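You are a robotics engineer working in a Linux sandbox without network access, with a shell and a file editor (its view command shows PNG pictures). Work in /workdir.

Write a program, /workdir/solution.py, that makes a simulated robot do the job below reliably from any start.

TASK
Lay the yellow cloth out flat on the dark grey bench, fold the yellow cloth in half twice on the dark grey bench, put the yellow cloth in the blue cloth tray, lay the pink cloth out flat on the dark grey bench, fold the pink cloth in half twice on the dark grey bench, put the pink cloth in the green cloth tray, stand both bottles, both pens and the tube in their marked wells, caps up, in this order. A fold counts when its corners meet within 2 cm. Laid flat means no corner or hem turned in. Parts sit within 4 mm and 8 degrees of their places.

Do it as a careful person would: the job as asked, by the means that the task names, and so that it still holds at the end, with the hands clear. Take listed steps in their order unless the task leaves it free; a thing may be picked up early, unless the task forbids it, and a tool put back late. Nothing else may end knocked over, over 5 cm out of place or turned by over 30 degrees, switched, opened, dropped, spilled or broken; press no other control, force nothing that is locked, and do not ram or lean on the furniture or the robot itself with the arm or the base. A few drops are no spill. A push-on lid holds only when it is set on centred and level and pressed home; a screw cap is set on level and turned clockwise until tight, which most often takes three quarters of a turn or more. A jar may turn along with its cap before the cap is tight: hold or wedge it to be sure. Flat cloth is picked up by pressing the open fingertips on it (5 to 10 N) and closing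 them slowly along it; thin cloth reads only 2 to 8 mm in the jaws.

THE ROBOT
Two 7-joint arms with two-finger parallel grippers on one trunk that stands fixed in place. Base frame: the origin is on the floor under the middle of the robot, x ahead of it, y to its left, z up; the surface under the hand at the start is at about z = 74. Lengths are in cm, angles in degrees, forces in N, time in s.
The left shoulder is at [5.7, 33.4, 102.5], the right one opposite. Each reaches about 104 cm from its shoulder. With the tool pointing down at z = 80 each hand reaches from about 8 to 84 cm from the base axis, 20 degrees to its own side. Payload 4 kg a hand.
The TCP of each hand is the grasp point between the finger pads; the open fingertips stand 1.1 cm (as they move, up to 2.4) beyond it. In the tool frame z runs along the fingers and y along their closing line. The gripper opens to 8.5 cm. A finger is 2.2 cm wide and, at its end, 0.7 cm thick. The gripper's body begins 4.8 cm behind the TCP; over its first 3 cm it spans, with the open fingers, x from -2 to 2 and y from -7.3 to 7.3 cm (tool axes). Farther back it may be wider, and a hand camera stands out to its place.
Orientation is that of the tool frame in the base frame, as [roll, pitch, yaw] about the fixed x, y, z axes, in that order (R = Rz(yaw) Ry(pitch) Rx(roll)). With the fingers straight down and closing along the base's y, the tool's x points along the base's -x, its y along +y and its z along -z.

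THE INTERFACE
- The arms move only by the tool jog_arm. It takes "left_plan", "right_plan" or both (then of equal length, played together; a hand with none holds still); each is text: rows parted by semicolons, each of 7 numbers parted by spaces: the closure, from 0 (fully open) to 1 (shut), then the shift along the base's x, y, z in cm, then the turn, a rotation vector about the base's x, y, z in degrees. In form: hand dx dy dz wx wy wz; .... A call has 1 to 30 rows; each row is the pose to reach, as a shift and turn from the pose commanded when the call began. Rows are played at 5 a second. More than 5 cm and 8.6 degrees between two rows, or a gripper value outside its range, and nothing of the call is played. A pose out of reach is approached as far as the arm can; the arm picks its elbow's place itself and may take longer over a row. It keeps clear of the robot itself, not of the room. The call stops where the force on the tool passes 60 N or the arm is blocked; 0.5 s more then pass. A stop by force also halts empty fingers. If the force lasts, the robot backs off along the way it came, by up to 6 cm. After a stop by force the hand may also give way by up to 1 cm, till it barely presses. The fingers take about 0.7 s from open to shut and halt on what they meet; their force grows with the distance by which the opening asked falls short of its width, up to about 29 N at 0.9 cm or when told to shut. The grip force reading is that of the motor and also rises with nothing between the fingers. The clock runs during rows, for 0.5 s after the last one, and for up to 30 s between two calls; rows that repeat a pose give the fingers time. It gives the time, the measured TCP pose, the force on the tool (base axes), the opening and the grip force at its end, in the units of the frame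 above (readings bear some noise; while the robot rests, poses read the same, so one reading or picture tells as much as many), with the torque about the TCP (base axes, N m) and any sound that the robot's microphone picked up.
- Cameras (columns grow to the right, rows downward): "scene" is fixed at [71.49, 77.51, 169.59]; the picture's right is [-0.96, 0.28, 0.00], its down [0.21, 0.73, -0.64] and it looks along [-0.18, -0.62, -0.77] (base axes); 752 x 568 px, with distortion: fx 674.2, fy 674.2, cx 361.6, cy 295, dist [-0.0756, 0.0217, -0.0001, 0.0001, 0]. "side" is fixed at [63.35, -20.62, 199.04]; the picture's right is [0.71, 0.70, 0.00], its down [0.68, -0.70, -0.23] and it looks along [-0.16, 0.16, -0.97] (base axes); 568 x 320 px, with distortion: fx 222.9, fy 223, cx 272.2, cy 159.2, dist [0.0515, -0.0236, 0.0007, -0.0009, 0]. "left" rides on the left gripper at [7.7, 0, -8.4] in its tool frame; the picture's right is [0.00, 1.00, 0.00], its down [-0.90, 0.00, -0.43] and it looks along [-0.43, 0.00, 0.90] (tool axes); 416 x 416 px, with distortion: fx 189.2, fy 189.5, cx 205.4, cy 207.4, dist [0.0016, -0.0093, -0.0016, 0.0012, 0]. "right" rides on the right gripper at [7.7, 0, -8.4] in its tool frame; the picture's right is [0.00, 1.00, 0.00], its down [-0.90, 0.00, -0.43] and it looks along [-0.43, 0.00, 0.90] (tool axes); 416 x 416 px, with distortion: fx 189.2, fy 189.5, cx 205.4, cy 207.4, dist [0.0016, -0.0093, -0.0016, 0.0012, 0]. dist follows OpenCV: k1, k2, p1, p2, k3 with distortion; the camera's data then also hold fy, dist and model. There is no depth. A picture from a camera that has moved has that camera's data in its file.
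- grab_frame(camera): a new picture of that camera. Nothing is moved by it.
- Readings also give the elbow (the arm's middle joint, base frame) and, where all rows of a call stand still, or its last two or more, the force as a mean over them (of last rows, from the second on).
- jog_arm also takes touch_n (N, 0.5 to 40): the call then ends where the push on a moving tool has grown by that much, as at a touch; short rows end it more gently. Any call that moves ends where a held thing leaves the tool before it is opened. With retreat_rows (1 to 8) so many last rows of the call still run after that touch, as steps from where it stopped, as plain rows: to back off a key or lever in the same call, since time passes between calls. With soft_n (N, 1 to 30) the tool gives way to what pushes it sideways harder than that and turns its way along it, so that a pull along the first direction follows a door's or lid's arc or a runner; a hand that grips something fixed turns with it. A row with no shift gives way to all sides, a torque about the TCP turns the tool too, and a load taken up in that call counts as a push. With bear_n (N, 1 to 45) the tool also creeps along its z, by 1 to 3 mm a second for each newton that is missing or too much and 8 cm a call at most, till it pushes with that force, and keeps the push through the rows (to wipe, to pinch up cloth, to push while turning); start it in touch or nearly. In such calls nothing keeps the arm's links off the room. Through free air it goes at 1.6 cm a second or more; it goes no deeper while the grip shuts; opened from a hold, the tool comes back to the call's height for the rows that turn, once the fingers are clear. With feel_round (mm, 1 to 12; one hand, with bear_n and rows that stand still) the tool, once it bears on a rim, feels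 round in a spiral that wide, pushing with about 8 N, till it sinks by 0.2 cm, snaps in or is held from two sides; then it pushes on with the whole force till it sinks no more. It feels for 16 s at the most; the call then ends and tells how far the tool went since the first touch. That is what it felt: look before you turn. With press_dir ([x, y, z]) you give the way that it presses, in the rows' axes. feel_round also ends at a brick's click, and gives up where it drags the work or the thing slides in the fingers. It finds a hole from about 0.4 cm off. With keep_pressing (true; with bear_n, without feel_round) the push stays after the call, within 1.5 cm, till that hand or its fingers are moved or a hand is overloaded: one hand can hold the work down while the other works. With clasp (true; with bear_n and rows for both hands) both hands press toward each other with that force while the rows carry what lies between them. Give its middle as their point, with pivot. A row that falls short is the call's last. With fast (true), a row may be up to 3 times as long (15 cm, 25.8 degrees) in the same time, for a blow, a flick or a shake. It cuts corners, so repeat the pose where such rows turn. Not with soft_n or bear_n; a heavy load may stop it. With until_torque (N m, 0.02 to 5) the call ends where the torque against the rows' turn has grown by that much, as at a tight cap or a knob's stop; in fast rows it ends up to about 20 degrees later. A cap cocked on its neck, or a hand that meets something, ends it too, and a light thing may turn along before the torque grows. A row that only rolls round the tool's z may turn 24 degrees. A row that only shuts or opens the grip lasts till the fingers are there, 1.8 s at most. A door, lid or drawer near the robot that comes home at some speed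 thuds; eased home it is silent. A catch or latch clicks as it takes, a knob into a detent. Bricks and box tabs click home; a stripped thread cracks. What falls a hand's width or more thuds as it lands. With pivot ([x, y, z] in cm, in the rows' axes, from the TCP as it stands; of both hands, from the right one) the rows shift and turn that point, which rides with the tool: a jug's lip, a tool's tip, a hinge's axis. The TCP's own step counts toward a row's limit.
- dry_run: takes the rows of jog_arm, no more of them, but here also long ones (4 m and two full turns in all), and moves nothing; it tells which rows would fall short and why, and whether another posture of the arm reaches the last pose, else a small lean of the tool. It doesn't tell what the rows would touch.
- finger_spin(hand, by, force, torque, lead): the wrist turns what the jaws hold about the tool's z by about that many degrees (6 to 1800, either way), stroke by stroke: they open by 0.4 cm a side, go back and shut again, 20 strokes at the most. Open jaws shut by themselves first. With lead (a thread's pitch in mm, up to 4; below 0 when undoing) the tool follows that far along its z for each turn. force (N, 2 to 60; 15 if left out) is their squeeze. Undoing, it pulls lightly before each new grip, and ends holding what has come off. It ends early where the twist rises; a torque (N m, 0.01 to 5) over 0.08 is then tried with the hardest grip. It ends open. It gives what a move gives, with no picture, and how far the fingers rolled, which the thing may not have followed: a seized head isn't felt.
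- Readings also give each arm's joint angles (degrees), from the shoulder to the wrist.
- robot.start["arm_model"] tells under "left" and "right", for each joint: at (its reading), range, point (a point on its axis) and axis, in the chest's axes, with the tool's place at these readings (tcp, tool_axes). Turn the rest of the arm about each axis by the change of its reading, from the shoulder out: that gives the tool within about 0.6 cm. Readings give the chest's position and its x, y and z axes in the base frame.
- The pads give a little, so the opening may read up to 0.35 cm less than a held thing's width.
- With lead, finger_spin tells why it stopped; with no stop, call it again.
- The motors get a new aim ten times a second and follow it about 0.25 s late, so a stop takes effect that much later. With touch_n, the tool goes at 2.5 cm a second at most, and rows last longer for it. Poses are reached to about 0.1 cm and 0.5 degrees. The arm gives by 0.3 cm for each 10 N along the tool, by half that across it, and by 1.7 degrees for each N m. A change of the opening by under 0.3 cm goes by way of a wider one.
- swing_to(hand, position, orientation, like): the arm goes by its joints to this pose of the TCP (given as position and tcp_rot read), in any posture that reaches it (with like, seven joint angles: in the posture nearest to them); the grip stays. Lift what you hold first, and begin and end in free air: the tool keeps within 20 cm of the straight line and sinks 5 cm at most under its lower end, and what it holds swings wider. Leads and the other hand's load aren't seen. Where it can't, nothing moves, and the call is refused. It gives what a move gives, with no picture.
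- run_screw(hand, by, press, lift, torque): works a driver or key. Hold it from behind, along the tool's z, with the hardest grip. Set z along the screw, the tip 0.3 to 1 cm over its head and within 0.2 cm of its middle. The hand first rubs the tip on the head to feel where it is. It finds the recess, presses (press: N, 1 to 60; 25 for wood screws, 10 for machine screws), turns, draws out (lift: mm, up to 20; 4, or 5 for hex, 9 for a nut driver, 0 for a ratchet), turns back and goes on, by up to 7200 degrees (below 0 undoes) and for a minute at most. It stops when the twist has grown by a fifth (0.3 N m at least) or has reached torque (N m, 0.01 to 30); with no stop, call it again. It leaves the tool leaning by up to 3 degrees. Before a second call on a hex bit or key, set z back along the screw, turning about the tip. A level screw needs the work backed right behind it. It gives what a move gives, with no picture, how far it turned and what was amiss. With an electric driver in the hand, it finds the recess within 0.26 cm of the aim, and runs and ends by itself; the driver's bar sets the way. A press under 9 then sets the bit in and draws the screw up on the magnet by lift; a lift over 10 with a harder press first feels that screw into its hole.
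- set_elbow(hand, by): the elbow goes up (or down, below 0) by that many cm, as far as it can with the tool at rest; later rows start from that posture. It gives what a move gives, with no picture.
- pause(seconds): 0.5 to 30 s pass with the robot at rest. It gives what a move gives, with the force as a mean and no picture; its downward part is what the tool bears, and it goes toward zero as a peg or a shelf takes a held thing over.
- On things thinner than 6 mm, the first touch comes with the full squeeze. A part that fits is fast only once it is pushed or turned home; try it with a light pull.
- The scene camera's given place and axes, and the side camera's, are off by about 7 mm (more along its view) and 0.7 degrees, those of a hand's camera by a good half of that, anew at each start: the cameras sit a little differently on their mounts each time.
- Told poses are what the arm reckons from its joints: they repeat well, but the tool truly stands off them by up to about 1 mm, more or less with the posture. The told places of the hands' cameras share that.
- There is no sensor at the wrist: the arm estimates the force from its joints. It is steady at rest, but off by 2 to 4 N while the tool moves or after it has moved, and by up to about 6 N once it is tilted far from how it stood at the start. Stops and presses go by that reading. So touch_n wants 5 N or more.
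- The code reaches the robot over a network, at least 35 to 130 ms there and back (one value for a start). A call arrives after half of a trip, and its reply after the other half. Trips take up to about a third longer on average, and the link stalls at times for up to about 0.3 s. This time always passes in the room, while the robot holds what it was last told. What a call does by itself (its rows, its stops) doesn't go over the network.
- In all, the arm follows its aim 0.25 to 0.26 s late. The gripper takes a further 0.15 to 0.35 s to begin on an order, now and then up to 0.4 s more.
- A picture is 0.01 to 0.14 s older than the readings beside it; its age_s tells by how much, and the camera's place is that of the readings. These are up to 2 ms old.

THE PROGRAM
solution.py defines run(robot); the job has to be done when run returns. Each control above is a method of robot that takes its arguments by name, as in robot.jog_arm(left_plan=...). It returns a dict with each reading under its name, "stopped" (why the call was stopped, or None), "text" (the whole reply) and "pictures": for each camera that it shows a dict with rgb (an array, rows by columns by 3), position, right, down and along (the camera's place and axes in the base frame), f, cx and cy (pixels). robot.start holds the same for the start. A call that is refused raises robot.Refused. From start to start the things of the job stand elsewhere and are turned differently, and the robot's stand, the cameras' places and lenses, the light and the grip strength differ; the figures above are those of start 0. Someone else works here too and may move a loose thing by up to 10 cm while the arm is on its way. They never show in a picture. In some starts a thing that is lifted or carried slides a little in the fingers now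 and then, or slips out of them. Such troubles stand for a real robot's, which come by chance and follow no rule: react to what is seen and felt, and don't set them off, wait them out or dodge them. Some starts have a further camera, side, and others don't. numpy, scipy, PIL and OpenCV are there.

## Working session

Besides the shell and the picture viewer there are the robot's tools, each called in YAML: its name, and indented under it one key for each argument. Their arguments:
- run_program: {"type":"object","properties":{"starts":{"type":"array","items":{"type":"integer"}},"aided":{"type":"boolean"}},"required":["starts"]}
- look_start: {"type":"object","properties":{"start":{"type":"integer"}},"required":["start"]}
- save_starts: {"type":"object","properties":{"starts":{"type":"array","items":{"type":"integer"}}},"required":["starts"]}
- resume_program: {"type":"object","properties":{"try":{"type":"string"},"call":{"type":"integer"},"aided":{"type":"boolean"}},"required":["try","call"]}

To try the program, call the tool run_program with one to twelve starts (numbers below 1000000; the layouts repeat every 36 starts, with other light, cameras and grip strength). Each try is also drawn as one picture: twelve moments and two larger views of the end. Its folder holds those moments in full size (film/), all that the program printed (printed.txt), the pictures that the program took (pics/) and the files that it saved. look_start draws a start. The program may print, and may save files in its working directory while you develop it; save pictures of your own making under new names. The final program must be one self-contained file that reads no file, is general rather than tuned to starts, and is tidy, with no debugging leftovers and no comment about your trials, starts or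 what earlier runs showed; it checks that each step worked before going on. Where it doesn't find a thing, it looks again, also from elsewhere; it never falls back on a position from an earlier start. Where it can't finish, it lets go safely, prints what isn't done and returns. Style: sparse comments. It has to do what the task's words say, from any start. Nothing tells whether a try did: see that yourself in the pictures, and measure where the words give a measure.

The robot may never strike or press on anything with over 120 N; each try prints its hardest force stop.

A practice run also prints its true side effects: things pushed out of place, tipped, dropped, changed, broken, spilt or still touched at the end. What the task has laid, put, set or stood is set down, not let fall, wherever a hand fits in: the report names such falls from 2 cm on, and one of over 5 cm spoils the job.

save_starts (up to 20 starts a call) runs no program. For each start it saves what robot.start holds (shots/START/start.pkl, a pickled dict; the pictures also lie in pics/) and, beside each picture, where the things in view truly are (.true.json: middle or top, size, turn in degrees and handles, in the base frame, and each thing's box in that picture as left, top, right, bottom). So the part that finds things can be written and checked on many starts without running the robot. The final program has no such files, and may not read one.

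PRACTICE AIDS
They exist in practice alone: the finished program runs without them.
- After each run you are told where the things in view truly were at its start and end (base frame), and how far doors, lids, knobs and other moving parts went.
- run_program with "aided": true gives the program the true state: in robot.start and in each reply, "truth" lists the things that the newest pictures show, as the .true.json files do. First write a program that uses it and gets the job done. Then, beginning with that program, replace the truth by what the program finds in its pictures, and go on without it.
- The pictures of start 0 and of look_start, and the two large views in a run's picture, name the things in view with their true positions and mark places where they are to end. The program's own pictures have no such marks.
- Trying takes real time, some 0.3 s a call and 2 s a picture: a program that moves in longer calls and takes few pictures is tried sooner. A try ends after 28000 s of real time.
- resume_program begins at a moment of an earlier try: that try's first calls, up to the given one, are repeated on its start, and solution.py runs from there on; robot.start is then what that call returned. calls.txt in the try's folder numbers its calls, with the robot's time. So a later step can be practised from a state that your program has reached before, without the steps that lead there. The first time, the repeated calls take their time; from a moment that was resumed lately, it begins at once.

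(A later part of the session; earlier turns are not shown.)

```bash
cd /workdir && python3 dev/f6.py 060; cat dev/f8.py; grep -h -n "SPY" runs/061_start12[0-5]/log.txt | cut -c1-220 | head -80
```

```text
060_start108 #95   try 1 q 2.2 far 1 ACC | ears 1:0.2/0.4 3:0.5/0.0 | f1 gaps 1.0 0.6 1T- z0.7 3b+ z0.1
060_start108 #220  try 1 q 3.4 far 1     | ears 1:0.5/0.9 3:0.0/0.0 | f1 gaps 0.4 1.0 1T- z1.3 3b+ z0.1
060_start108 #322  try 1 q 1.6 far 2     | ears 1:0.8/1.2 3:0.3/0.3 | f1 gaps 0.2 0.3 1b- z0.1 3T+ z0.6
060_start109 #104  try 1 q 2.2 far 3 ACC | ears 1:0.7/0.7 3:0.4/0.0 | f1 gaps 0.9 1.1 1b+ z0.1 3T- z0.2
060_start109 #300  try 1 q 3.7 far 3 ACC | ears 1:0.2/0.0 3:0.2/0.2 | f1 gaps 0.2 0.4 1b+ z0.1 3T- z1.2
060_start110 #124  try 1 q 5.1 far 3     | ears 1:0.1/0.4 3:0.3/0.1 | f1 gaps 0.5 0.8 1b+ z0.1 3T- z0.4
060_start110 #288  try 1 q 3.5 far 2     | ears 1:0.2/0.2 3:0.7/0.0 | f1 gaps 0.1 0.6 1T+ z0.4 3b- z0.3
060_start111 #154  try 1 q 2.8 far 3     | ears 1:0.2/0.2 3:0.5/0.6 | f1 gaps 0.4 0.6 1T+ z0.5 3b- z0.1
060_start111 #328  try 1 q 1.5 far 3 ACC | ears 1:0.1/0.0 3:0.5/0.9 | f1 gaps 0.6 1.3 1b+ z0.1 3T- z1.3
060_start112 #210  try 1 q 1.3 far 2 ACC | ears 1:0.3/0.0 3:0.4/0.7 | f1 gaps 0.5 0.7 1b- z0.1 3T+ z1.0
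060_start113 #243  try 1 q 1.9 far 1 ACC | ears 1:0.1/0.3 3:0.5/0.0 | f1 gaps 0.4 0.5 1T+ z0.8 3b- z0.4
060_start114 #182  try 1 q 1.2 far 0 ACC | ears 1:0.3/0.4 3:0.2/0.3 | f1 gaps 0.6 0.1 1T+ z0.6 3b- z0.1
060_start114 #363  try 1 q 1.5 far 2 ACC | ears 1:0.2/0.0 3:0.2/0.6 | f1 gaps 0.4 1.0 1b- z0.6 3T+ z0.9
060_start115 #160  try 1 q 6.2 far 0     | ears 1:0.3/0.7 3:0.5/1.1 | f1 gaps 0.8 5.9 1T- z0.1 3T+ z1.5
060_start115 #304  try 1 q 4.1 far 3 ACC | ears 1:0.3/0.7 3:0.4/0.1 | f1 gaps 0.2 0.2 1b+ z0.1 3T- z0.4
060_start115 #441  try 1 q 1.6 far 3 ACC | ears 1:0.3/0.2 3:0.4/0.0 | f1 gaps 0.4 0.3 1b+ z0.1 3T- z0.3
060_start116 #203  try 1 q 2.4 far 1 ACC | ears 1:0.1/0.2 3:0.3/0.0 | f1 gaps 0.6 0.6 1T- z0.4 3b+ z0.1
060_start116 #351  try 1 q 2.2 far 3 ACC | ears 1:0.4/0.9 3:0.4/0.0 | f1 gaps 0.2 0.7 1b+ z0.1 3T- z0.3
060_start117 #194  try 1 q 2.1 far 1     | ears 1:0.3/0.2 3:0.2/0.0 | f1 gaps 1.3 0.8 1T+ z0.4 3b- z0.1
060_start117 #398  try 1 q 0.9 far 1     | ears 1:0.3/0.0 3:0.3/0.0 | f1 gaps 0.3 0.5 1T- z0.2 3b+ z0.1
060_start118 #109  try 1 q 6.1 far 1 ACC | ears 1:0.2/0.4 3:0.5/0.0 | f1 gaps 0.9 0.7 1T- z0.8 3b+ z0.1
060_start118 #224  try 1 q 2.0 far 1 ACC | ears 1:0.3/0.0 3:0.2/0.0 | f1 gaps 0.4 1.0 1T- z0.3 3b+ z0.1
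060_start119 #169  try 1 q 2.1 far 3 ACC | ears 1:0.4/0.0 3:0.3/0.0 | f1 gaps 0.3 1.3 1b+ z0.1 3T- z0.3
060_start119 #291  try 1 q 1.4 far 1 ACC | ears 1:0.4/0.4 3:0.3/0.1 | f1 gaps 0.3 0.3 1b+ z0.1 3T- z0.4
import sys,re,glob,ast,numpy as np
np.set_printoptions(precision=1,suppress=True,linewidth=220)
for d in sorted(glob.glob(f'runs/{sys.argv[1]}_start*')):
    L=open(d+'/log.txt').read().split('\n')
    for i,l in enumerate(L):
        if l.startswith('FOLD False'):
            n=[x for x in L[:i] if x.startswith('#')][-1].split()[0]
            prev=[x for x in L[:i] if x.startswith('SEEN')][-1]
            c0=np.array(ast.literal_eval(prev.split(' at ')[1]))
            o=np.argsort(-c0[:,1]); f1=[]
            order=[]
            pairs=[sorted(o[:2],key=lambda k:-c0[k,2]),sorted(o[2:],key=lambda k:-c0[k,2])]
            # top layer = the adjacent pair with the larger z sum
            cands=[(a,b) for a in o[:2] for b in o[2:] if (a-b)%2]
            top=max(cands,key=lambda p:c0[p[0],2]+c0[p[1],2]); bot=min(cands,key=lambda p:c0[p[0],2]+c0[p[1],2])
            order=[top[0],bot[0],bot[1],top[1]]
            out=''
            for x in L[i+1:]:
                if x.startswith('SPY') and '[[' in x:
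                    c=np.array(ast.literal_eval(x[x.index('[['):]))[order]; out+=' hang y %s z %s'%(c[:,1]-c[:,1].mean(),c[:,2]-74)
                if x.startswith('SEEN'):
                    c=np.array(ast.literal_eval(x.split(' at ')[1]))[order]; out+=' | laid x %s y %s z %s'%(c[:,0]-np.median(c[:,0]),c[:,1]-np.median(c[:,1]),c[:,2]-74)+' '+' '.join(x.split(' whole')[0].split()[4:]); break
            print(d[14:],n,''.join(map(str,order)),out)
202:SPY hanging 90.7 [[26.6, -2.0, 76.9], [26.5, -29.2, 77.1], [26.2, -29.8, 77.5], [25.3, -2.3, 77.4]]
205:SPY landed 76.5 [[40.1, -2.0, 74.1], [40.4, -29.4, 74.1], [40.0, -29.7, 74.3], [39.9, -2.1, 74.2]]
235:SPY hanging 90.1 [[27.6, 4.5, 76.9], [27.7, 3.0, 76.6], [27.3, 2.9, 76.6], [27.0, 5.3, 78.3]]
238:SPY landed 77.7 [[27.5, -9.0, 74.3], [27.6, -9.1, 74.1], [27.0, -9.5, 74.1], [27.0, -10.1, 74.6]]
213:SPY hanging 90.6 [[63.3, -14.8, 77.9], [64.5, 12.4, 77.6], [64.6, 12.6, 77.0], [63.1, -14.3, 76.9]]
216:SPY landed 76.4 [[49.9, -15.1, 74.2], [50.0, 12.5, 74.7], [49.8, 13.1, 74.2], [49.8, -14.4, 74.1]]
244:SPY hanging 90.2 [[57.3, 17.1, 76.7], [57.7, 21.2, 79.2], [56.5, 20.3, 76.4], [57.0, 17.3, 76.8]]
247:SPY landed 78.0 [[57.6, 5.1, 74.1], [57.4, 4.4, 75.0], [56.6, 6.4, 74.5], [57.1, 5.6, 74.3]]
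423:SPY hanging 90.6 [[67.6, 13.2, 77.8], [67.3, 12.1, 77.5], [66.1, -14.7, 77.0], [66.0, -14.3, 77.7]]
426:SPY landed 76.4 [[51.9, 13.1, 74.8], [51.9, 12.8, 74.3], [51.7, -14.8, 74.3], [52.0, -14.4, 74.3]]
453:SPY hanging 90.1 [[57.5, 20.4, 77.4], [56.6, 20.3, 76.7], [56.4, 17.4, 76.3], [56.7, 17.5, 76.8]]
456:SPY landed 78.0 [[57.6, 5.6, 75.2], [57.2, 6.0, 74.8], [56.8, 5.9, 74.1], [57.0, 4.9, 74.1]]
513:SPY hanging 90.6 [[69.5, -1.5, 77.9], [69.3, -28.5, 77.4], [68.9, -29.3, 77.2], [69.8, -2.1, 77.1]]
516:SPY landed 76.4 [[55.5, -1.7, 74.6], [56.0, -29.1, 74.2], [55.8, -29.3, 74.1], [56.0, -2.1, 74.6]]
546:SPY hanging 90.1 [[54.4, 5.4, 77.1], [55.2, 2.7, 77.0], [55.0, 3.6, 76.4], [54.1, 5.6, 76.9]]
549:SPY landed 77.9 [[54.6, -8.7, 74.8], [55.8, -9.9, 74.3], [55.6, -9.2, 74.3], [54.4, -8.5, 74.7]]
208:SPY hanging 90.5 [[72.5, 3.6, 77.9], [70.2, 2.9, 77.0], [71.1, -24.6, 77.0], [72.8, -23.4, 77.8]]
211:SPY landed 76.3 [[57.7, 3.6, 74.3], [57.5, 3.3, 74.1], [57.6, -24.5, 74.1], [57.6, -23.5, 75.2]]
242:SPY hanging 90.5 [[55.5, 11.6, 78.0], [54.9, 10.3, 77.0], [54.3, 8.3, 76.3], [55.0, 7.3, 79.0]]
245:SPY landed 78.0 [[55.4, -4.3, 74.6], [55.0, -3.8, 74.2], [54.7, -3.8, 74.1], [55.5, -6.3, 74.1]]
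391:SPY hanging 90.5 [[72.9, 3.7, 77.8], [71.9, 3.2, 77.3], [71.3, -24.3, 77.0], [73.2, -23.4, 77.7]]
394:SPY landed 76.4 [[58.0, 3.3, 74.4], [57.8, 3.1, 74.1], [57.6, -24.3, 74.3], [57.9, -23.6, 74.6]]
421:SPY hanging 90.2 [[55.0, 10.9, 77.2], [54.6, 10.3, 76.8], [54.1, 8.1, 76.2], [54.7, 6.7, 78.4]]
424:SPY landed 77.8 [[55.1, -3.8, 74.7], [54.8, -3.7, 74.2], [54.4, -3.7, 74.1], [55.1, -5.7, 74.1]]
560:SPY hanging 90.5 [[71.8, -24.2, 77.6], [71.1, -24.2, 77.0], [71.6, 3.0, 77.1], [72.2, 3.1, 77.9]]
563:SPY landed 76.3 [[57.9, -24.3, 74.2], [57.7, -24.4, 74.1], [57.8, 2.8, 74.1], [57.9, 3.1, 74.2]]
593:SPY hanging 90.1 [[54.7, 8.2, 76.4], [54.4, 8.4, 76.0], [54.4, 9.6, 76.6], [55.0, 11.0, 77.6]]
596:SPY landed 77.8 [[54.8, -4.6, 74.1], [54.4, -3.5, 74.2], [54.5, -3.5, 74.4], [54.8, -4.0, 74.6]]
135:SPY hanging 90.6 [[27.4, 8.5, 76.8], [25.5, 8.0, 77.8], [26.7, -19.3, 77.9], [27.6, -19.0, 77.0]]
138:SPY landed 76.4 [[40.2, 8.6, 74.1], [40.3, 8.2, 74.6], [40.3, -19.2, 74.2], [40.0, -18.9, 74.1]]
165:SPY hanging 90.0 [[45.6, 15.8, 76.9], [45.6, 16.6, 78.0], [46.0, 13.9, 76.4], [46.0, 14.4, 76.5]]
168:SPY landed 77.5 [[45.4, 1.3, 74.4], [45.5, 0.6, 74.9], [45.6, 0.8, 74.1], [45.7, 1.1, 74.2]]
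342:SPY hanging 90.6 [[72.1, -19.6, 77.0], [74.7, -18.6, 78.0], [73.1, 8.7, 77.8], [71.8, 7.4, 77.1]]
345:SPY landed 76.4 [[59.8, -19.7, 74.1], [59.8, -18.8, 74.7], [59.9, 8.6, 74.1], [59.7, 7.6, 74.1]]
372:SPY hanging 90.4 [[40.9, 14.1, 76.1], [41.4, 13.0, 78.6], [41.3, 15.7, 77.6], [40.7, 15.2, 77.1]]
375:SPY landed 77.9 [[41.2, 1.1, 74.1], [41.7, -1.3, 74.1], [41.2, 1.0, 74.3], [40.7, 1.3, 74.2]]
553:SPY hanging 90.5 [[73.3, -18.6, 77.8], [72.3, -18.5, 77.1], [70.6, 8.9, 77.2], [74.2, 7.9, 79.0]]
556:SPY landed 76.4 [[59.9, -18.7, 74.4], [60.0, -18.4, 74.1], [59.4, 9.2, 74.1], [58.0, 8.5, 74.3]]
216:SPY hanging 90.6 [[26.0, 3.7, 77.1], [25.0, 2.7, 77.7], [25.4, -24.5, 77.7], [26.6, -23.7, 76.9]]
219:SPY landed 76.5 [[40.1, 3.6, 74.1], [40.1, 2.6, 74.7], [40.2, -24.4, 74.1], [40.1, -23.8, 74.1]]
246:SPY hanging 90.1 [[46.3, 9.4, 75.9], [45.1, 10.2, 78.4], [46.1, 8.3, 76.1], [46.3, 8.9, 75.9]]
249:SPY landed 77.6 [[46.0, -3.0, 74.3], [45.1, -5.1, 75.1], [45.2, -4.7, 74.2], [46.3, -3.1, 74.1]]
509:SPY hanging 90.6 [[73.2, -23.7, 77.9], [74.5, 3.0, 78.0], [74.7, 3.4, 77.1], [72.1, -23.7, 77.2]]
512:SPY landed 76.4 [[60.0, -24.0, 74.5], [59.7, 3.1, 74.8], [59.8, 3.8, 74.3], [59.9, -23.9, 74.1]]
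539:SPY hanging 89.4 [[58.3, 6.8, 76.9], [60.3, 10.6, 80.6], [61.9, 11.9, 78.5], [58.0, 8.7, 76.5]]
542:SPY landed 76.8 [[59.1, -4.8, 74.1], [60.8, -8.0, 74.4], [62.2, -4.9, 74.2], [58.2, -3.8, 74.2]]
641:SPY hanging 90.5 [[72.5, -23.3, 77.0], [70.1, 1.6, 77.8], [74.1, 4.0, 78.8], [72.8, -22.9, 78.1]]
644:SPY landed 76.4 [[59.9, -23.0, 74.1], [57.8, 3.0, 74.1], [59.2, 3.9, 74.5], [60.1, -23.2, 74.3]]
```

```bash
cd /workdir && sed -n 284,437p src/40_cloth.py
```

```text
                    best = cost, (ways, way, lean)
                    self.chosen = cost, end, way, lean  #D
        if not best[1]:
            raise Trouble("there is no room for a fold")
        log("RUNWAY", *self.chosen)  #D
        return best[1]

    # ---- moves

    def holds(self, hand):
        return self.rig.grip[hand] > 0.9 and self.rig.width(hand) > 0.09

    def hover(self, plan):
        self.rig.travel({h: reaching(h, q.but(p=at(q.p, HIGH))) for h, q in plan.items()})

    def tighten(self, hands):
        weak = [h for h in hands if self.holds(h) and self.rig.now[h + "_grip_force"] < 14]
        if weak:
            self.rig.play({h: [self.rig.pose(h).but(grip=g) for g in (0.948, 1.0, 1.0)] for h in weak})

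    def shut(self, hands, rows, **options):
        rig = self.rig
        rig.play({h: [rig.pose(h).but(grip=g) for g in (*np.linspace(rig.grip[h], 0.985, rows + 1)[1:], 0.948, 1.0)] for h in hands}, **options)
        self.tighten(hands)

    def press(self, hands, **options):
        self.rig.play({h: [self.rig.pose(h)] * 6 for h in hands}, **PRESS, **options)

    def pinch(self, plan):
        """Presses the open fingertips on flat cloth and draws them shut."""
        self.rig.move({h: [q.shifted([0, 0, 4]), q.shifted([0, 0, 0.8])] for h, q in plan.items()})
        self.press(plan)
        self.shut(plan, 8, **PRESS)

    def push_up(self, width):
        """Presses the fingertips on the cloth, closes them to this width round a ridge and lifts them just clear."""
        rig = self.rig
        for _ in range(4):
            rig.grip.update({h: closure(rig.width(h)) for h in HANDS})
            self.press(HANDS)
            span = max(map(rig.width, HANDS))
            widths = [*np.linspace(span, width, 1 + math.ceil(abs(span - width) / 0.45))[1:], width]
            if not rig.play({h: [rig.pose(h).but(grip=closure(w)) for w in widths] for h in HANDS}, **PRESS):
                break
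        rig.play({h: [rig.pose(h).shifted(UP)] * 2 for h in HANDS})

    def gather(self, plan):
        """Pinches two layers: a low ridge sets the line, and a high one is clamped deep enough to hold the inner layer too."""
        rig = self.rig
        rig.move({h: [q.shifted([0, 0, 4]), q.shifted([0, 0, 0.8])] for h, q in plan.items()})
        self.push_up(2.4)
        opened = {h: rig.pose(h).but(grip=closure(WIDE)) for h in HANDS}
        rig.play({h: [q] * 4 + [q.but(p=at(q.p, BENCH + tip_length(WIDE) + 0.9))] for h, q in opened.items()})
        self.push_up(3.0)
        self.shut(HANDS, 5)
        return all(self.holds(h) and rig.width(h) > BOTH_LAYERS for h in HANDS)

    def pluck(self, plan, heights):
        """Takes only the topmost folds, so that no pile is crushed; goes deeper while the fingers stay empty."""
        rig = self.rig
        for height in heights:
            rig.move({h: [rig.pose(h).but(grip=q.grip), q.shifted([0, 0, 6]), q.shifted([0, 0, height])] for h, q in plan.items()})
            self.shut(plan, 4)
            rig.move({h: rig.pose(h).shifted([0, 0, 3.5]) for h in plan}, step=2)
            plan = {h: q for h, q in plan.items() if not self.holds(h)}
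            if not plan:
                return
        rig.play({h: [rig.pose(h).but(grip=q.grip)] * 2 for h, q in plan.items()})
        self.pinch(plan)

    def take(self, patch, plan, spots):
        """Grips the spots; tells whether each hand got hold of cloth."""
        rig = self.rig
        flat = {h: q for h, q in plan.items() if spots[h].flat}
        if flat:
            self.pinch(flat)
            missed = {h: q.but(grip=min(q.grip, closure(NARROW + 0.7))) for h, q in flat.items() if not self.holds(h)}
            if missed:
                rig.move({h: [rig.pose(h).shifted([0, 0, 2.5]), q.shifted([0, 0, 3])] for h, q in missed.items()}, hold=2)
                self.pinch(missed)
        if len(flat) < len(plan) and all(self.holds(h) for h in flat):
            self.pluck({h: q for h, q in plan.items() if h not in flat}, (3.0, 1.9, 0.9)[patch.area > 290:])
        return all(self.holds(h) for h in plan)

    def carry(self, ways, step=3.0, **options):
        """Moves hands that hold the cloth; tells whether they all still do."""
        stopped = self.rig.move({h: [reaching(h, q) for q in way] for h, way in ways.items()}, step=step, **options)
        return not stopped and all(self.holds(h) for h in ways)

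    def rise(self, hands):
        poses = {h: self.rig.pose(h) for h in hands}
        self.rig.withdraw({h: reaching(h, q.but(p=at(q.p, max(HIGH, q.p[2])))) for h, q in poses.items()}, step=4)

    def let_go(self, hands):
        """Lays down what the hands hold, along a slope toward the middle of the free space; opens them and rises."""
        rig = self.rig
        held = [rig.pose(h).p for h in hands if self.holds(h)]
        if held and held[0][2] > BENCH + 8:
            drop = held[0][2] - BENCH - 6.5
            slope = [np.sign(self.centre[0] - held[0][0]) * min(drop, 24), 0, -drop]
            rig.move({h: reaching(h, rig.pose(h).shifted(slope)) for h in hands}, step=3)
        rig.play({h: [rig.pose(h).but(grip=closure(3))] * 3 for h in hands})
        self.rise(hands)

    def free_hands(self):
        holding = [h for h in HANDS if self.holds(h)]
        if holding:
            self.let_go(holding)
        self.rise(HANDS)

    def unsnag(self, hand):
        """Lays down a cloth that hangs on a finger, and holds it there with the other hand while this one is drawn off."""
        rig, other, side = self.rig, OTHER[hand], np.array([0, SIDE[hand]])
        log("UNSNAG", hand)  #D
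        down = {h: reaching(h, by_tip(pose(np.zeros(3), 180 * SIDE[h], (0, -16 * SIDE[h]), float(h == other)), self.centre + d * side, 1.5))
                for h, d in ((hand, 12), (other, -3))}
        rig.travel({other: resting(other), hand: reaching(hand, down[hand].shifted(at(-20 * side, 27)))})
        rig.move({hand: down[hand]}, step=3)
        self.hover({other: down[other]})
        rig.move({other: down[other]}, step=3)
        self.press([other], keep_pressing=True)
        rig.withdraw({hand: reaching(hand, down[hand].shifted(at(4 * side, 28)))})
        self.rise([other])
        self.folds = 0

    def spread(self, way, span):
        """Sets the fingertips down and opens them along the cloth, which draws the pinched ridge flat."""
        def opened(q, width):
            return q.but(p=q.p + at(width / 2 * way, tip_length(width) - tip_length(0) - 0.25), grip=closure(width))

        self.press(HANDS)
        widths = [*np.linspace(0, span, 9)[1:], span, span]
        self.rig.play({h: [opened(self.rig.pose(h), width) for width in widths] for h in HANDS})

    def draw(self, way):
        """Takes the open hands on to the hem and draws the cloth along by it, which pulls out the last pleat."""
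        rig = self.rig
        steps = [(0, 2.5, closure(PINCH)), (1.2, 3.5, closure(1.5)), (2.4, 3.5, 1.0), (2.4, 1.3, 1.0)]
        rig.withdraw({h: [rig.pose(h).shifted(at(d * way, z)).but(grip=grip) for d, z, grip in steps] for h in HANDS}, step=1)
        self.slide(HANDS, 7 * way)

    def slide(self, hands, shift):
        """Presses the shut fingertips on the cloth, moves it along the bench and leaves it."""
        rig = self.rig
        self.press(hands)
        rig.move({h: rig.pose(h).shifted(at(shift, 0)) for h in hands}, step=1, **PRESS)
        rig.withdraw({h: reaching(h, rig.pose(h).but(p=at(rig.pose(h).p, BENCH + 9), grip=0.85)) for h in hands}, step=4)

    def release(self, hands, way, lean, slip=0.0):
        """Opens the upper fingers off a fold that has been laid down, and draws the lower ones out from under it.

        A deep grip first slips toward the fold's edge, so that this stays raised for the next grip."""
        rig = self.rig
        angle = math.radians(max(lean, 28))
```

```bash
cd /workdir && cat src/80_job.py
```

```text
# ---------------------------------------------------------------- the job

TRAYS = {"yellow": "blue", "pink": "green"}
ROUNDS = 60
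ROUNDS = 30  #D


def survey(rig):
    """Pictures of the whole bench from both hands."""
    views = []
    for x, y, yaw, lean in ((42, 14, 60, 0), (57, 22, 160, 20), (44, 36, 235, 0)):
        rig.travel({h: reaching(h, pose([x, y * SIDE[h], BENCH + 32], yaw * SIDE[h], (lean, 0))) for h in HANDS})
        views += [rig.look(h) for h in HANDS]
    return views


def free_place(item, others, edge, box):
    """The nearest place for the thing's foot beyond the edge and clear of the others, within a box known to be bench."""
    best = math.inf, None
    for xy in itertools.product(*(np.arange(low + 2, high - 2, 1.5) for low, high in zip(*box))):
        moved = item._replace(foot=item.foot + at(xy - item.middle[:2], 0))
        spheres = moved.spheres()
        if spheres[:, 1].min() > edge + 1 and spheres[:, 1].max() < box[1][1]:
            cost = 0.1 * norm(moved.foot - item.foot) + max(0, 5 - gap(spheres, others)) ** 2 + 0.2 * max(0, 34 - xy[0], xy[0] - 66)
            best = min(best, (cost, moved.foot), key=lambda place: place[0])
    return best[1]


class Job:
    def __init__(self, rig):
        self.rig = rig
        self.kit, self.cloths = Kit(rig), Cloths(rig)
        self.trays, self.heaps = {}, {}
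        self.to_fold, self.surveys = list(TRAYS), 0

    def prepare(self):
        rig = self.rig
        views = [View(rig.robot.start["pictures"][h], h, rig.mount[h]) for h in HANDS if h in rig.robot.start["pictures"]]
        views += survey(rig)
        for h in HANDS:
            own = [v for v in views if v.hand == h]
            rig.mount[h], rig.grey[h] = calibrate(own), np.median([v.grey for v in own], axis=0)
        pickle.dump([(v.hand, v.picture) for v in views], open("views.pkl", "wb"))  #D
        self.arrange(views)

    def arrange(self, views):
        """Finds everything and frees a part of the bench beside the trays."""
        cloths = self.cloths
        self.surveys += 1
        for colour in TRAYS.values():
            tray = find_tray(views, colour)
            self.trays[colour] = self.look_at_tray(colour, np.array([52.0, -34.0]))[0] if tray is None else tray
        rims = np.concatenate(list(self.trays.values()))
        cloths.near_edge = cloths.near_edge or rims[:, 0].min() - 3.5
        cloths.centre = np.array([max(46, cloths.near_edge + 21), rims[:, 1].max() + 17.5])
        log("zone", cloths.centre, cloths.near_edge)  #D
        self.heaps = {colour: find_patch(views, colour, BENCH + 1) or cloths.observe(colour, level=BENCH + 1) for colour in self.to_fold}
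        self.kit.locate_all(views)
        self.clear_kit()
        self.note_obstacles()
        for colour in self.to_fold[1:]:
            self.park(colour)
            self.note_obstacles(self.heaps[colour])

    def look_at_tray(self, colour, around):
        for shift in [(0, 0), (10, 0), (-10, 0), (0, -12), (20, -8), (-18, 8)]:
            self.rig.travel({"right": overlooking("right", around + shift - [4, 0], 27, -180)})
            view = self.rig.look("right")
            tray = find_tray([view], colour)
            if tray is not None:
                return tray, view
        raise Trouble(f"the {colour} tray was not found")

    def note_obstacles(self, parked=None):
        """The kit, the trays' rims, the row of boxes beyond the trays and a cloth that waits its turn."""
        rims = np.concatenate([np.linspace(tray, np.roll(tray, 1, 0), 14).reshape(-1, 2) for tray in self.trays.values()])
        boxes = [(x, self.trays["green"][:, 1].max() - 1, BENCH + 3, 3) for x in self.cloths.near_edge + np.arange(59, 75, 3)]
        cloth = [(*xy, BENCH + 1.5, 1) for xy in parked.rim[::8]] if parked else []
        self.cloths.rims = rims
        self.cloths.obstacles = np.concatenate([self.kit.obstacles(), [(*xy, BENCH + 1.7, 0.8) for xy in rims], boxes + cloth])

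    def clear_kit(self):
        """Moves the bottles and pens that are in the cloths' way farther left."""
        kit = self.kit
        cloth = np.array([(*xy, BENCH + 2, 0.5) for heap in self.heaps.values() for xy in heap.rim[::6]])
        known = np.concatenate([kit.obstacles()[:, :2], cloth[:, :2], *self.trays.values()])
        for kind in sorted(KIT, key=lambda kind: not kit.items[kind].standing):
            item = kit.items[kind]
            edge = self.cloths.centre[1] + 21.5
            if item.spheres()[:, 1].min() < edge:
                foot = free_place(item, np.concatenate([kit.obstacles(but=kind), cloth]), edge, (known.min(0), known.max(0)))
                log("ASIDE", kind.name, item.foot, foot)  #D
                if foot is not None:
                    kit.move_aside(kind, foot)

    def park(self, colour):
        """Takes a cloth to the far side of the bench, out of the other's way."""
        cloths, centre = self.cloths, self.cloths.centre
        room = min([8, *(y - centre[1] - 9 for x, y in self.heaps[self.to_fold[0]].rim if x > centre[0] + 22)])
        around = self.heaps[colour].middle
        for attempt in range(6):
            self.heaps[colour] = patch = cloths.observe(colour, around, BENCH + 1)
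            log("PARK", patch.rim[:, 0].min() - centre[0])  #D
            if patch.rim[:, 0].min() > centre[0] + 23.5 - max(0, attempt - 1):
                return
            around = centre + [33, -4]
            places = cloths.inner_places(patch)
            cloths.trail("left" if centre[1] > -4 else "right", patch, places, centre + [33, max(room, -4)], centre + [33, -8])
        raise Trouble(f"the {colour} cloth could not be moved aside")

    def see(self, colour, around, level):
        """The cloth's outline; if something has been moved into the free space, that is cleared first."""
        patch = self.cloths.observe(colour, around, level)
        if self.surveys < 4 and self.cloths.crowded(patch):
            self.arrange(survey(self.rig))
            patch = self.cloths.observe(colour, patch.middle, level)
        return patch

    def stow(self, patch):
        """Puts the folded cloth in its tray; tells whether it lies there, still folded."""
        colour = TRAYS[patch.colour]
        self.trays[colour] = self.look_at_tray(colour, self.trays[colour].mean(0))[0]
        self.note_obstacles()
        if not self.cloths.put_in(patch, self.trays[colour]):
            self.cloths.fetch(patch)
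            return False
        self.trays[colour], view = self.look_at_tray(colour, self.trays[colour].mean(0))
        seen = find_patch([view], patch.colour, BENCH + 1.2)
        if seen: self.cloths.report(seen, patch.colour)  #D
        if not seen:
            return False
        margin = min(cv2.pointPolygonTest(self.trays[colour].astype(np.float32), tuple(xy), True) for xy in seen.rim)
        log("STOWED", self.trays[colour].mean(0), seen.middle, "margin", margin)  #D
        return margin > 0.2 and seen.spans(HALF, HALF, 1.6, 1.2, 2.0)

    def flatten_or_fold(self, patch, tries):
        """The next move for a cloth that is not folded: a corner is turned out, it is laid anew or, if flat, folded."""
        cloths = self.cloths
        ease = 0.05 * np.clip(tries["nearly flat"] - 2, 0, 6)
        flat = patch.spans(CLOTH, CLOTH, 1.0 + ease, 0.7 + ease, 3.3)
        nearly = patch.spans(CLOTH, CLOTH, 1.5, 1.2, 3.3) or patch.spans(CLOTH, CLOTH, 1.0, 2.7, 4.2)
        tries["nearly flat"] += nearly
        ear = (flat or nearly and patch.partings[1] > 0.95) and cloths.find_ear(patch)
        if ear:
            tries["corners"] += 1
            if tries["corners"] % 3 == 0:
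                cloths.smooth(patch, flip=ear.size > 1.1)
            elif not cloths.turn_out(ear):
                cloths.smooth(patch, flip=True)
        elif flat:
            tries["corners"] = tries["second folds"] = 0
            cloths.fold(patch, True, 46)
        else:
            cloths.smooth(patch)

    def put_away(self, colour):
        """Flat, folded twice and in its tray; begins anew where a step leaves the cloth untidy."""
        cloths, around, tries = self.cloths, self.heaps[colour].middle, Counter()
        cloths.led, cloths.best, cloths.folds = np.zeros(2), 0, 0
        for _ in range(ROUNDS):
            patch, around = self.see(colour, around, BENCH + (0.2, 0.4, 0.8)[cloths.folds]), None
            try:
                if not cloths.folds:
                    self.flatten_or_fold(patch, tries)
                elif cloths.folds == 2 and patch.spans(HALF, HALF, 1.0, 0.6, 1.1) and patch.unevenness < 0.11:
                    if self.stow(patch):
                        return self.to_fold.remove(colour)
                    around = patch.middle
                elif cloths.folds == 1 and patch.spans(CLOTH, HALF, 1.2, 0.9, 2.0) and patch.unevenness < (0.13, 0.06, 0)[tries["second folds"]]:
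                    tries["second folds"] += 1
                    cloths.fold(patch, False, self.trays[TRAYS[colour]][:, 0].mean())
                else:
                    tries["nearly flat"] = 0
                    cloths.fetch(patch)
            except (Trouble, self.rig.robot.Refused) as trouble:
                print(f"Trying again: {trouble}.")
                cloths.free_hands()
        raise Trouble(f"the {colour} cloth would not lie flat and fold neatly into its tray")

    def stand(self, kind):
        self.rig.travel({"right": resting("right")})
        self.kit.stand(kind)

    def clear_hands(self):
        if self.kit.taken:
            self.kit.set_down(*self.kit.taken)
        self.cloths.free_hands()
        self.rig.travel({h: resting(h) for h in HANDS})


def run(robot):
    job = Job(Rig(robot))
    steps = [("freeing the bench", job.prepare)]
    steps += [(f"the {colour} cloth", partial(job.put_away, colour)) for colour in TRAYS]
    steps += [(f"the {kind.name}", partial(job.stand, kind)) for kind in KIT]
    try:
        while steps:
            steps[0][1]()
            log("DONE", steps[0][0])  #D
            steps.pop(0)
    except TimeUp: return print("TIME UP", [name for name, _ in steps][:1])  #D
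    except (Trouble, robot.Refused) as trouble:
        print(f"Stopped: {trouble}. Not done: {', '.join(name for name, _ in steps)}.")
    try:
        job.clear_hands()
    except (Trouble, robot.Refused) as trouble:
        print(f"The hands could not be cleared: {trouble}.")
```

```bash
cd /workdir; python3 dev/f8.py 061 | cut -c1-330
```

```text
120 #154 3012  hang y [ 1.4  0.6 -0.9 -1. ] z [4.3 2.9 2.6 2.6] hang y [-0.7  0.4  0.3 -0.1] z [0.6 0.3 0.1 0.1] | laid x [-0.5  0.2  0.2 -0.2] y [-1.2  0.3  0.2 -0.2] z [0.6 0.3 0.2 0.1] notch 0.62 [14.0, 14.2, 13.8, 13.8] dent 0.24 une 0.07 CUT TRUE 0.27 76.3 [0.1, 0.6, 1.1, 1.7] at [[27.1, -9.4, 74.3], [27.1, -9.5, 74.2], [26
121 #164 1230  hang y [ 2.2  1.3 -1.7 -1.9] z [5.2 2.4 2.8 2.7] hang y [-1.   1.   0.2 -0.3] z [1.  0.5 0.3 0.1] | laid x [ 0.2 -0.7 -0.2  0.4] y [-1.1  1.1  0.2 -0.2] z [1.  0.6 0.3 0.1] notch 0.86 [13.6, 14.0, 13.9, 13.8] dent 0.18 une 0.07
121 #325 0123  hang y [ 1.5  1.4 -1.5 -1.4] z [3.4 2.7 2.3 2.8] hang y [ 0.   0.4  0.3 -0.7] z [1.2 0.8 0.1 0.1] | laid x [ 0.5  0.1 -0.3 -0.1] y [-0.2  0.2  0.1 -0.8] z [1.1 0.8 0.1 0.1] notch 0.38 [13.5, 14.1, 13.9, 13.7] dent 0.23 une 0.04
122 #400 0321  hang y [ 1.1  1.3 -0.7 -1.6] z [3.1 2.9 2.4 3. ] hang y [ 0.4  0.6 -0.1 -0.8] z [0.8 0.7 0.3 0.3] | laid x [-0.5 -0.6  0.5  0.8] y [ 0.3  0.4 -0.3 -1. ] z [0.8 0.8 0.3 0.3] notch 1.13 [13.7, 13.0, 13.0, 14.2] dent 0.22 une 0.05
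123 #155 0123  hang y [ 2.2  0.9 -1.1 -2.1] z [4.  3.  2.3 5. ] hang y [ 0.2  0.8  0.8 -1.8] z [0.6 0.2 0.1 0.1] | laid x [ 0.9 -0.2 -0.5  0.2] y [-0.8  0.8  0.8 -1.6] z [0.6 0.2 0.1 0.1] notch 1.27 [13.3, 15.0, 14.3, 13.6] dent 0.19 une 0.05
123 #296 0123  hang y [ 1.9  1.3 -0.9 -2.3] z [3.2 2.8 2.2 4.4] hang y [ 0.4  0.5  0.5 -1.5] z [0.7 0.2 0.1 0.1] | laid x [ 0.3 -0.1 -0.6  0.1] y [-0.2  0.2  0.2 -1.9] z [0.7 0.2 0.1 0.1] notch 0.54 [12.9, 13.8, 14.1, 13.8] dent 0.22 une 0.04
123 #422 3210  hang y [ 1.7  0.3 -0.9 -1.1] z [3.6 2.6 2.  2.4] hang y [-0.1  0.4  0.4 -0.7] z [0.6 0.4 0.2 0.1] | laid x [ 0.1 -0.1 -0.2  0.1] y [-0.2  0.2  0.4 -0.8] z [0.6 0.4 0.2 0.1] notch 0.72 [13.6, 14.1, 13.6, 13.6] dent 0.22 une 0.04
124 #104 1032  hang y [ 1.4  0.6 -0.8 -1.3] z [4.  2.9 2.5 2.4] hang y [-0.3  0.4  0.2 -0.1] z [0.9 0.4 0.2 0.1] | laid x [-0.1 -0.2  0.1  0.1] y [-0.4  0.3  0.2 -0.2] z [0.9 0.4 0.2 0.1] notch 0.31 [13.9, 13.7, 13.5, 13.3] dent 0.15 une 0.04
124 #263 2301  hang y [ 1.2  0.7 -0.4 -1.5] z [3.6 3.1 2.1 4.6] hang y [ 0.5  0.8  0.6 -1.8] z [0.3 0.2 0.1 0.1] | laid x [ 0.2 -0.7 -0.2  0.2] y [-0.5  0.6  0.5 -1.8] z [0.5 0.2 0.1 0.1] notch 0.89 [13.7, 13.6, 14.9, 14.7] dent 0.22 une 0.04 CUT TRUE 0.28 76.8 [2.3, 1.4, 1.5, 0.5] at [[41.2, 1.3, 74.1], [41.6, -1.0, 74.1], [41.
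125 #167 1032  hang y [ 1.   0.2 -0.3 -0.9] z [4.4 1.9 1.9 2.1] hang y [-1.1  1.   0.9 -0.7] z [1.1 0.3 0.1 0.2] | laid x [-0.6  0.4  0.7 -0.4] y [-1.7  0.8  0.7 -0.8] z [1.1 0.3 0.1 0.1] notch 0.99 [14.7, 13.3, 13.8, 13.3] dent 0.2 une 0.07
125 #394 1230  hang y [ 1.1  2.4 -0.8 -2.7] z [6.6 4.5 2.5 2.9] hang y [-2.6  0.5  1.6  0.6] z [0.4 0.2 0.2 0.1] | laid x [ 1.5  1.7 -2.3 -1.5] y [-4.9 -0.1  1.1  0.2] z [0.1 0.4 0.3 0.1] notch 3.26 [14.2, 12.8, 16.2, 14.4] dent 2.63 une 0.2
125 #496 2103 
126 #95 0321  hang y [ 0.9 -0.  -0.2 -0.6] z [3.3 2.9 2.8 4.4] hang y [ 0.5  0.6  0.4 -1.6] z [0.3 0.2 0.1 0.1] | laid x [-0.2  0.2  0.5 -0.1] y [-0.1  0.2  0.1 -1.9] z [0.3 0.2 0.1 0.1] notch 0.72 [13.8, 13.8, 13.8, 13.8] dent 0.22 une 0.04 CUT TRUE 0.27 75.8 [1.8, 2.1, 0.3, 0.5] at [[27.4, 6.4, 74.3], [27.5, 4.6, 74.1], [28.1,
126 #273 1032  hang y [ 2.9  0.2 -1.1 -2.1] z [6.  4.7 3.5 3.6] hang y [-0.7 -0.1  0.7  0.1] z [0.9 0.4 0.4 0.1] | laid x [ 0.1  0.2 -0.8 -0.1] y [-0.7 -0.   0.8  0. ] z [1.  0.4 0.4 0.1] notch 0.77 [13.4, 13.8, 14.0, 13.5] dent 0.16 une 0.04
127 #90 1032  hang y [ 1.6 -0.  -0.4 -1.1] z [4.6 2.4 2.9 2.7] hang y [-0.9  0.9  0.2 -0.1] z [0.8 0.5 0.3 0.1] | laid x [-0.2  0.5  0.2 -0.4] y [-0.5  0.8  0.1 -0.1] z [0.8 0.5 0.3 0.1] notch 0.62 [14.2, 13.4, 13.5, 13.4] dent 0.16 une 0.07
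127 #251 3210  hang y [ 1.   0.7 -0.7 -1. ] z [4.8 2.6 2.4 3. ] hang y [-1.2  0.8  0.8 -0.2] z [0.5 0.4 0.2 0.1] | laid x [-0.2  0.   0.  -0.1] y [-1.6  0.5  0.5 -0.5] z [0.5 0.4 0.2 0.1] notch 0.39 [13.7, 13.7, 13.0, 14.1] dent 0.15 une 0.06
127 #469 0123 
128 #128 0123  hang y [ 1.4  1.  -0.9 -1.6] z [3.8 3.2 2.4 4.6] hang y [ 1.4  1.4  1.4 -4. ] z [0.7 0.4 0.1 0.1] | laid x [-1.2 -1.4  1.2  1.2] y [-0.2  0.2  0.2 -5.3] z [0.8 0.4 0.1 0.1] notch 2.85 [13.5, 14.9, 15.1, 13.6] dent 0.65 une 0.11 CUT TRUE 0.27 76.4 [0.6, 2.6, 5.5, 5.7] at [[47.2, 5.7, 74.8], [47.1, 6.1, 74.4], [49.7
128 #381 2301  hang y [ 1.9  0.6  0.5 -2.8] z [3.4 2.7 2.3 4.7] hang y [ 0.6  0.8  0.6 -1.9] z [0.8 0.3 0.1 0.1] | laid x [ 1.   0.2 -0.1 -0.8] y [-0.5  0.6  0.5 -2. ] z [0.6 0.3 0.1 0.1] notch 1.39 [12.5, 14.1, 15.2, 13.8] dent 0.21 une 0.04
129 #141 1032  hang y [ 0.7  0.5 -0.6 -0.7] z [3.2 2.4 2.7 3.5] hang y [ 0.2  0.5  0.2 -1.1] z [0.5 0.4 0.1 0.1] | laid x [ 0.3 -0.3 -0.4  1. ] y [-0.1  0.2  0.  -1.2] z [0.5 0.4 0.1 0.1] notch 1.1 [12.1, 13.6, 13.2, 13.9] dent 0.18 une 0.03 CUT TRUE 0.27 76.3 [0.7, 1.4, 1.8, 0.4] at [[42.4, -3.6, 74.4], [43.0, -3.9, 74.5], [43.
129 #284 1032  hang y [ 1.1  0.9 -0.8 -1.1] z [3.8 2.6 2.6 2.7] hang y [-0.6  0.5  0.4 -0.4] z [0.3 0.5 0.1 0.1] | laid x [ 0.7 -0.5 -0.2  0.2] y [-0.5  0.4  0.4 -0.5] z [0.3 0.5 0.1 0.1] notch 0.94 [12.2, 14.0, 12.2, 14.0] dent 0.22 une 0.04 CUT TRUE 0.28 76.3 [1.6, 0.5, 1.0, 0.5] at [[41.7, -3.6, 74.5], [42.9, -4.6, 74.3], [42
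129 #439 0123  hang y [ 2.4  0.4 -0.8 -1.9] z [3.6 3.1 2.4 4.5] hang y [ 0.7  0.8  1.  -2.6] z [0.5 0.1 0.1 0.1] | laid x [ 1.2  0.7 -0.7 -1.5] y [-0.2  0.3  0.4 -3.2] z [0.6 0.1 0.1 0.1] notch 0.54 [11.9, 13.9, 13.3, 14.0] dent 0.14 une 0.03 CUT TRUE 0.28 76.5 [0.9, 1.4, 3.7, 4.1] at [[44.0, -4.4, 74.6], [43.5, -3.9, 74.1], [42
130 #421 0123  hang y [ 2.  -0.3 -0.6 -1.2] z [3.7 3.2 2.5 4.8] hang y [ 0.1  0.8  0.8 -1.6] z [0.4 0.3 0.1 0.1] | laid x [ 0.7  0.1 -0.1 -2.5] y [-0.5  0.5  0.5 -1.8] z [0.8 0.3 0.1 0.1] notch 0.6 [13.1, 14.5, 13.9, 13.4] dent 0.17 une 0.04
131 #82 3012  hang y [ 1.8  0.2 -0.8 -1.1] z [3.7 3.1 4.6 4.8] hang y [ 1.2  1.3 -1.  -1.4] z [1.1 0.2 0.7 0.1] | laid x [-1.  -0.8  0.8  0.8] y [ 1.   1.3 -1.  -1.4] z [1.2 0.4 0.7 0.1] notch 2.18 [13.4, 13.9, 15.3, 13.6] dent 0.19 une 0.07
131 #233 0321  hang y [ 1.4  1.  -1.  -1.3] z [3.1 2.9 4.1 4. ] hang y [ 1.1  1.1 -0.7 -1.6] z [0.3 0.1 0.2 0.1] | laid x [-0.2 -0.1  0.1  0.2] y [ 0.5  0.5 -0.5 -1.3] z [0.4 0.2 0.2 0.1] notch 0.71 [13.2, 13.5, 13.9, 13.9] dent 0.15 une 0.03
131 #435 2301  hang y [ 1.2  0.3  0.3 -1.9] z [3.7 3.2 2.5 4.6] hang y [ 0.3  0.5  0.7 -1.5] z [0.4 0.2 0.1 0.1] | laid x [ 0.4 -0.3 -0.5  0.3] y [-0.4  0.4  0.6 -1.6] z [0.5 0.2 0.1 0.1] notch 0.75 [13.3, 14.4, 14.4, 13.8] dent 0.19 une 0.04
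```

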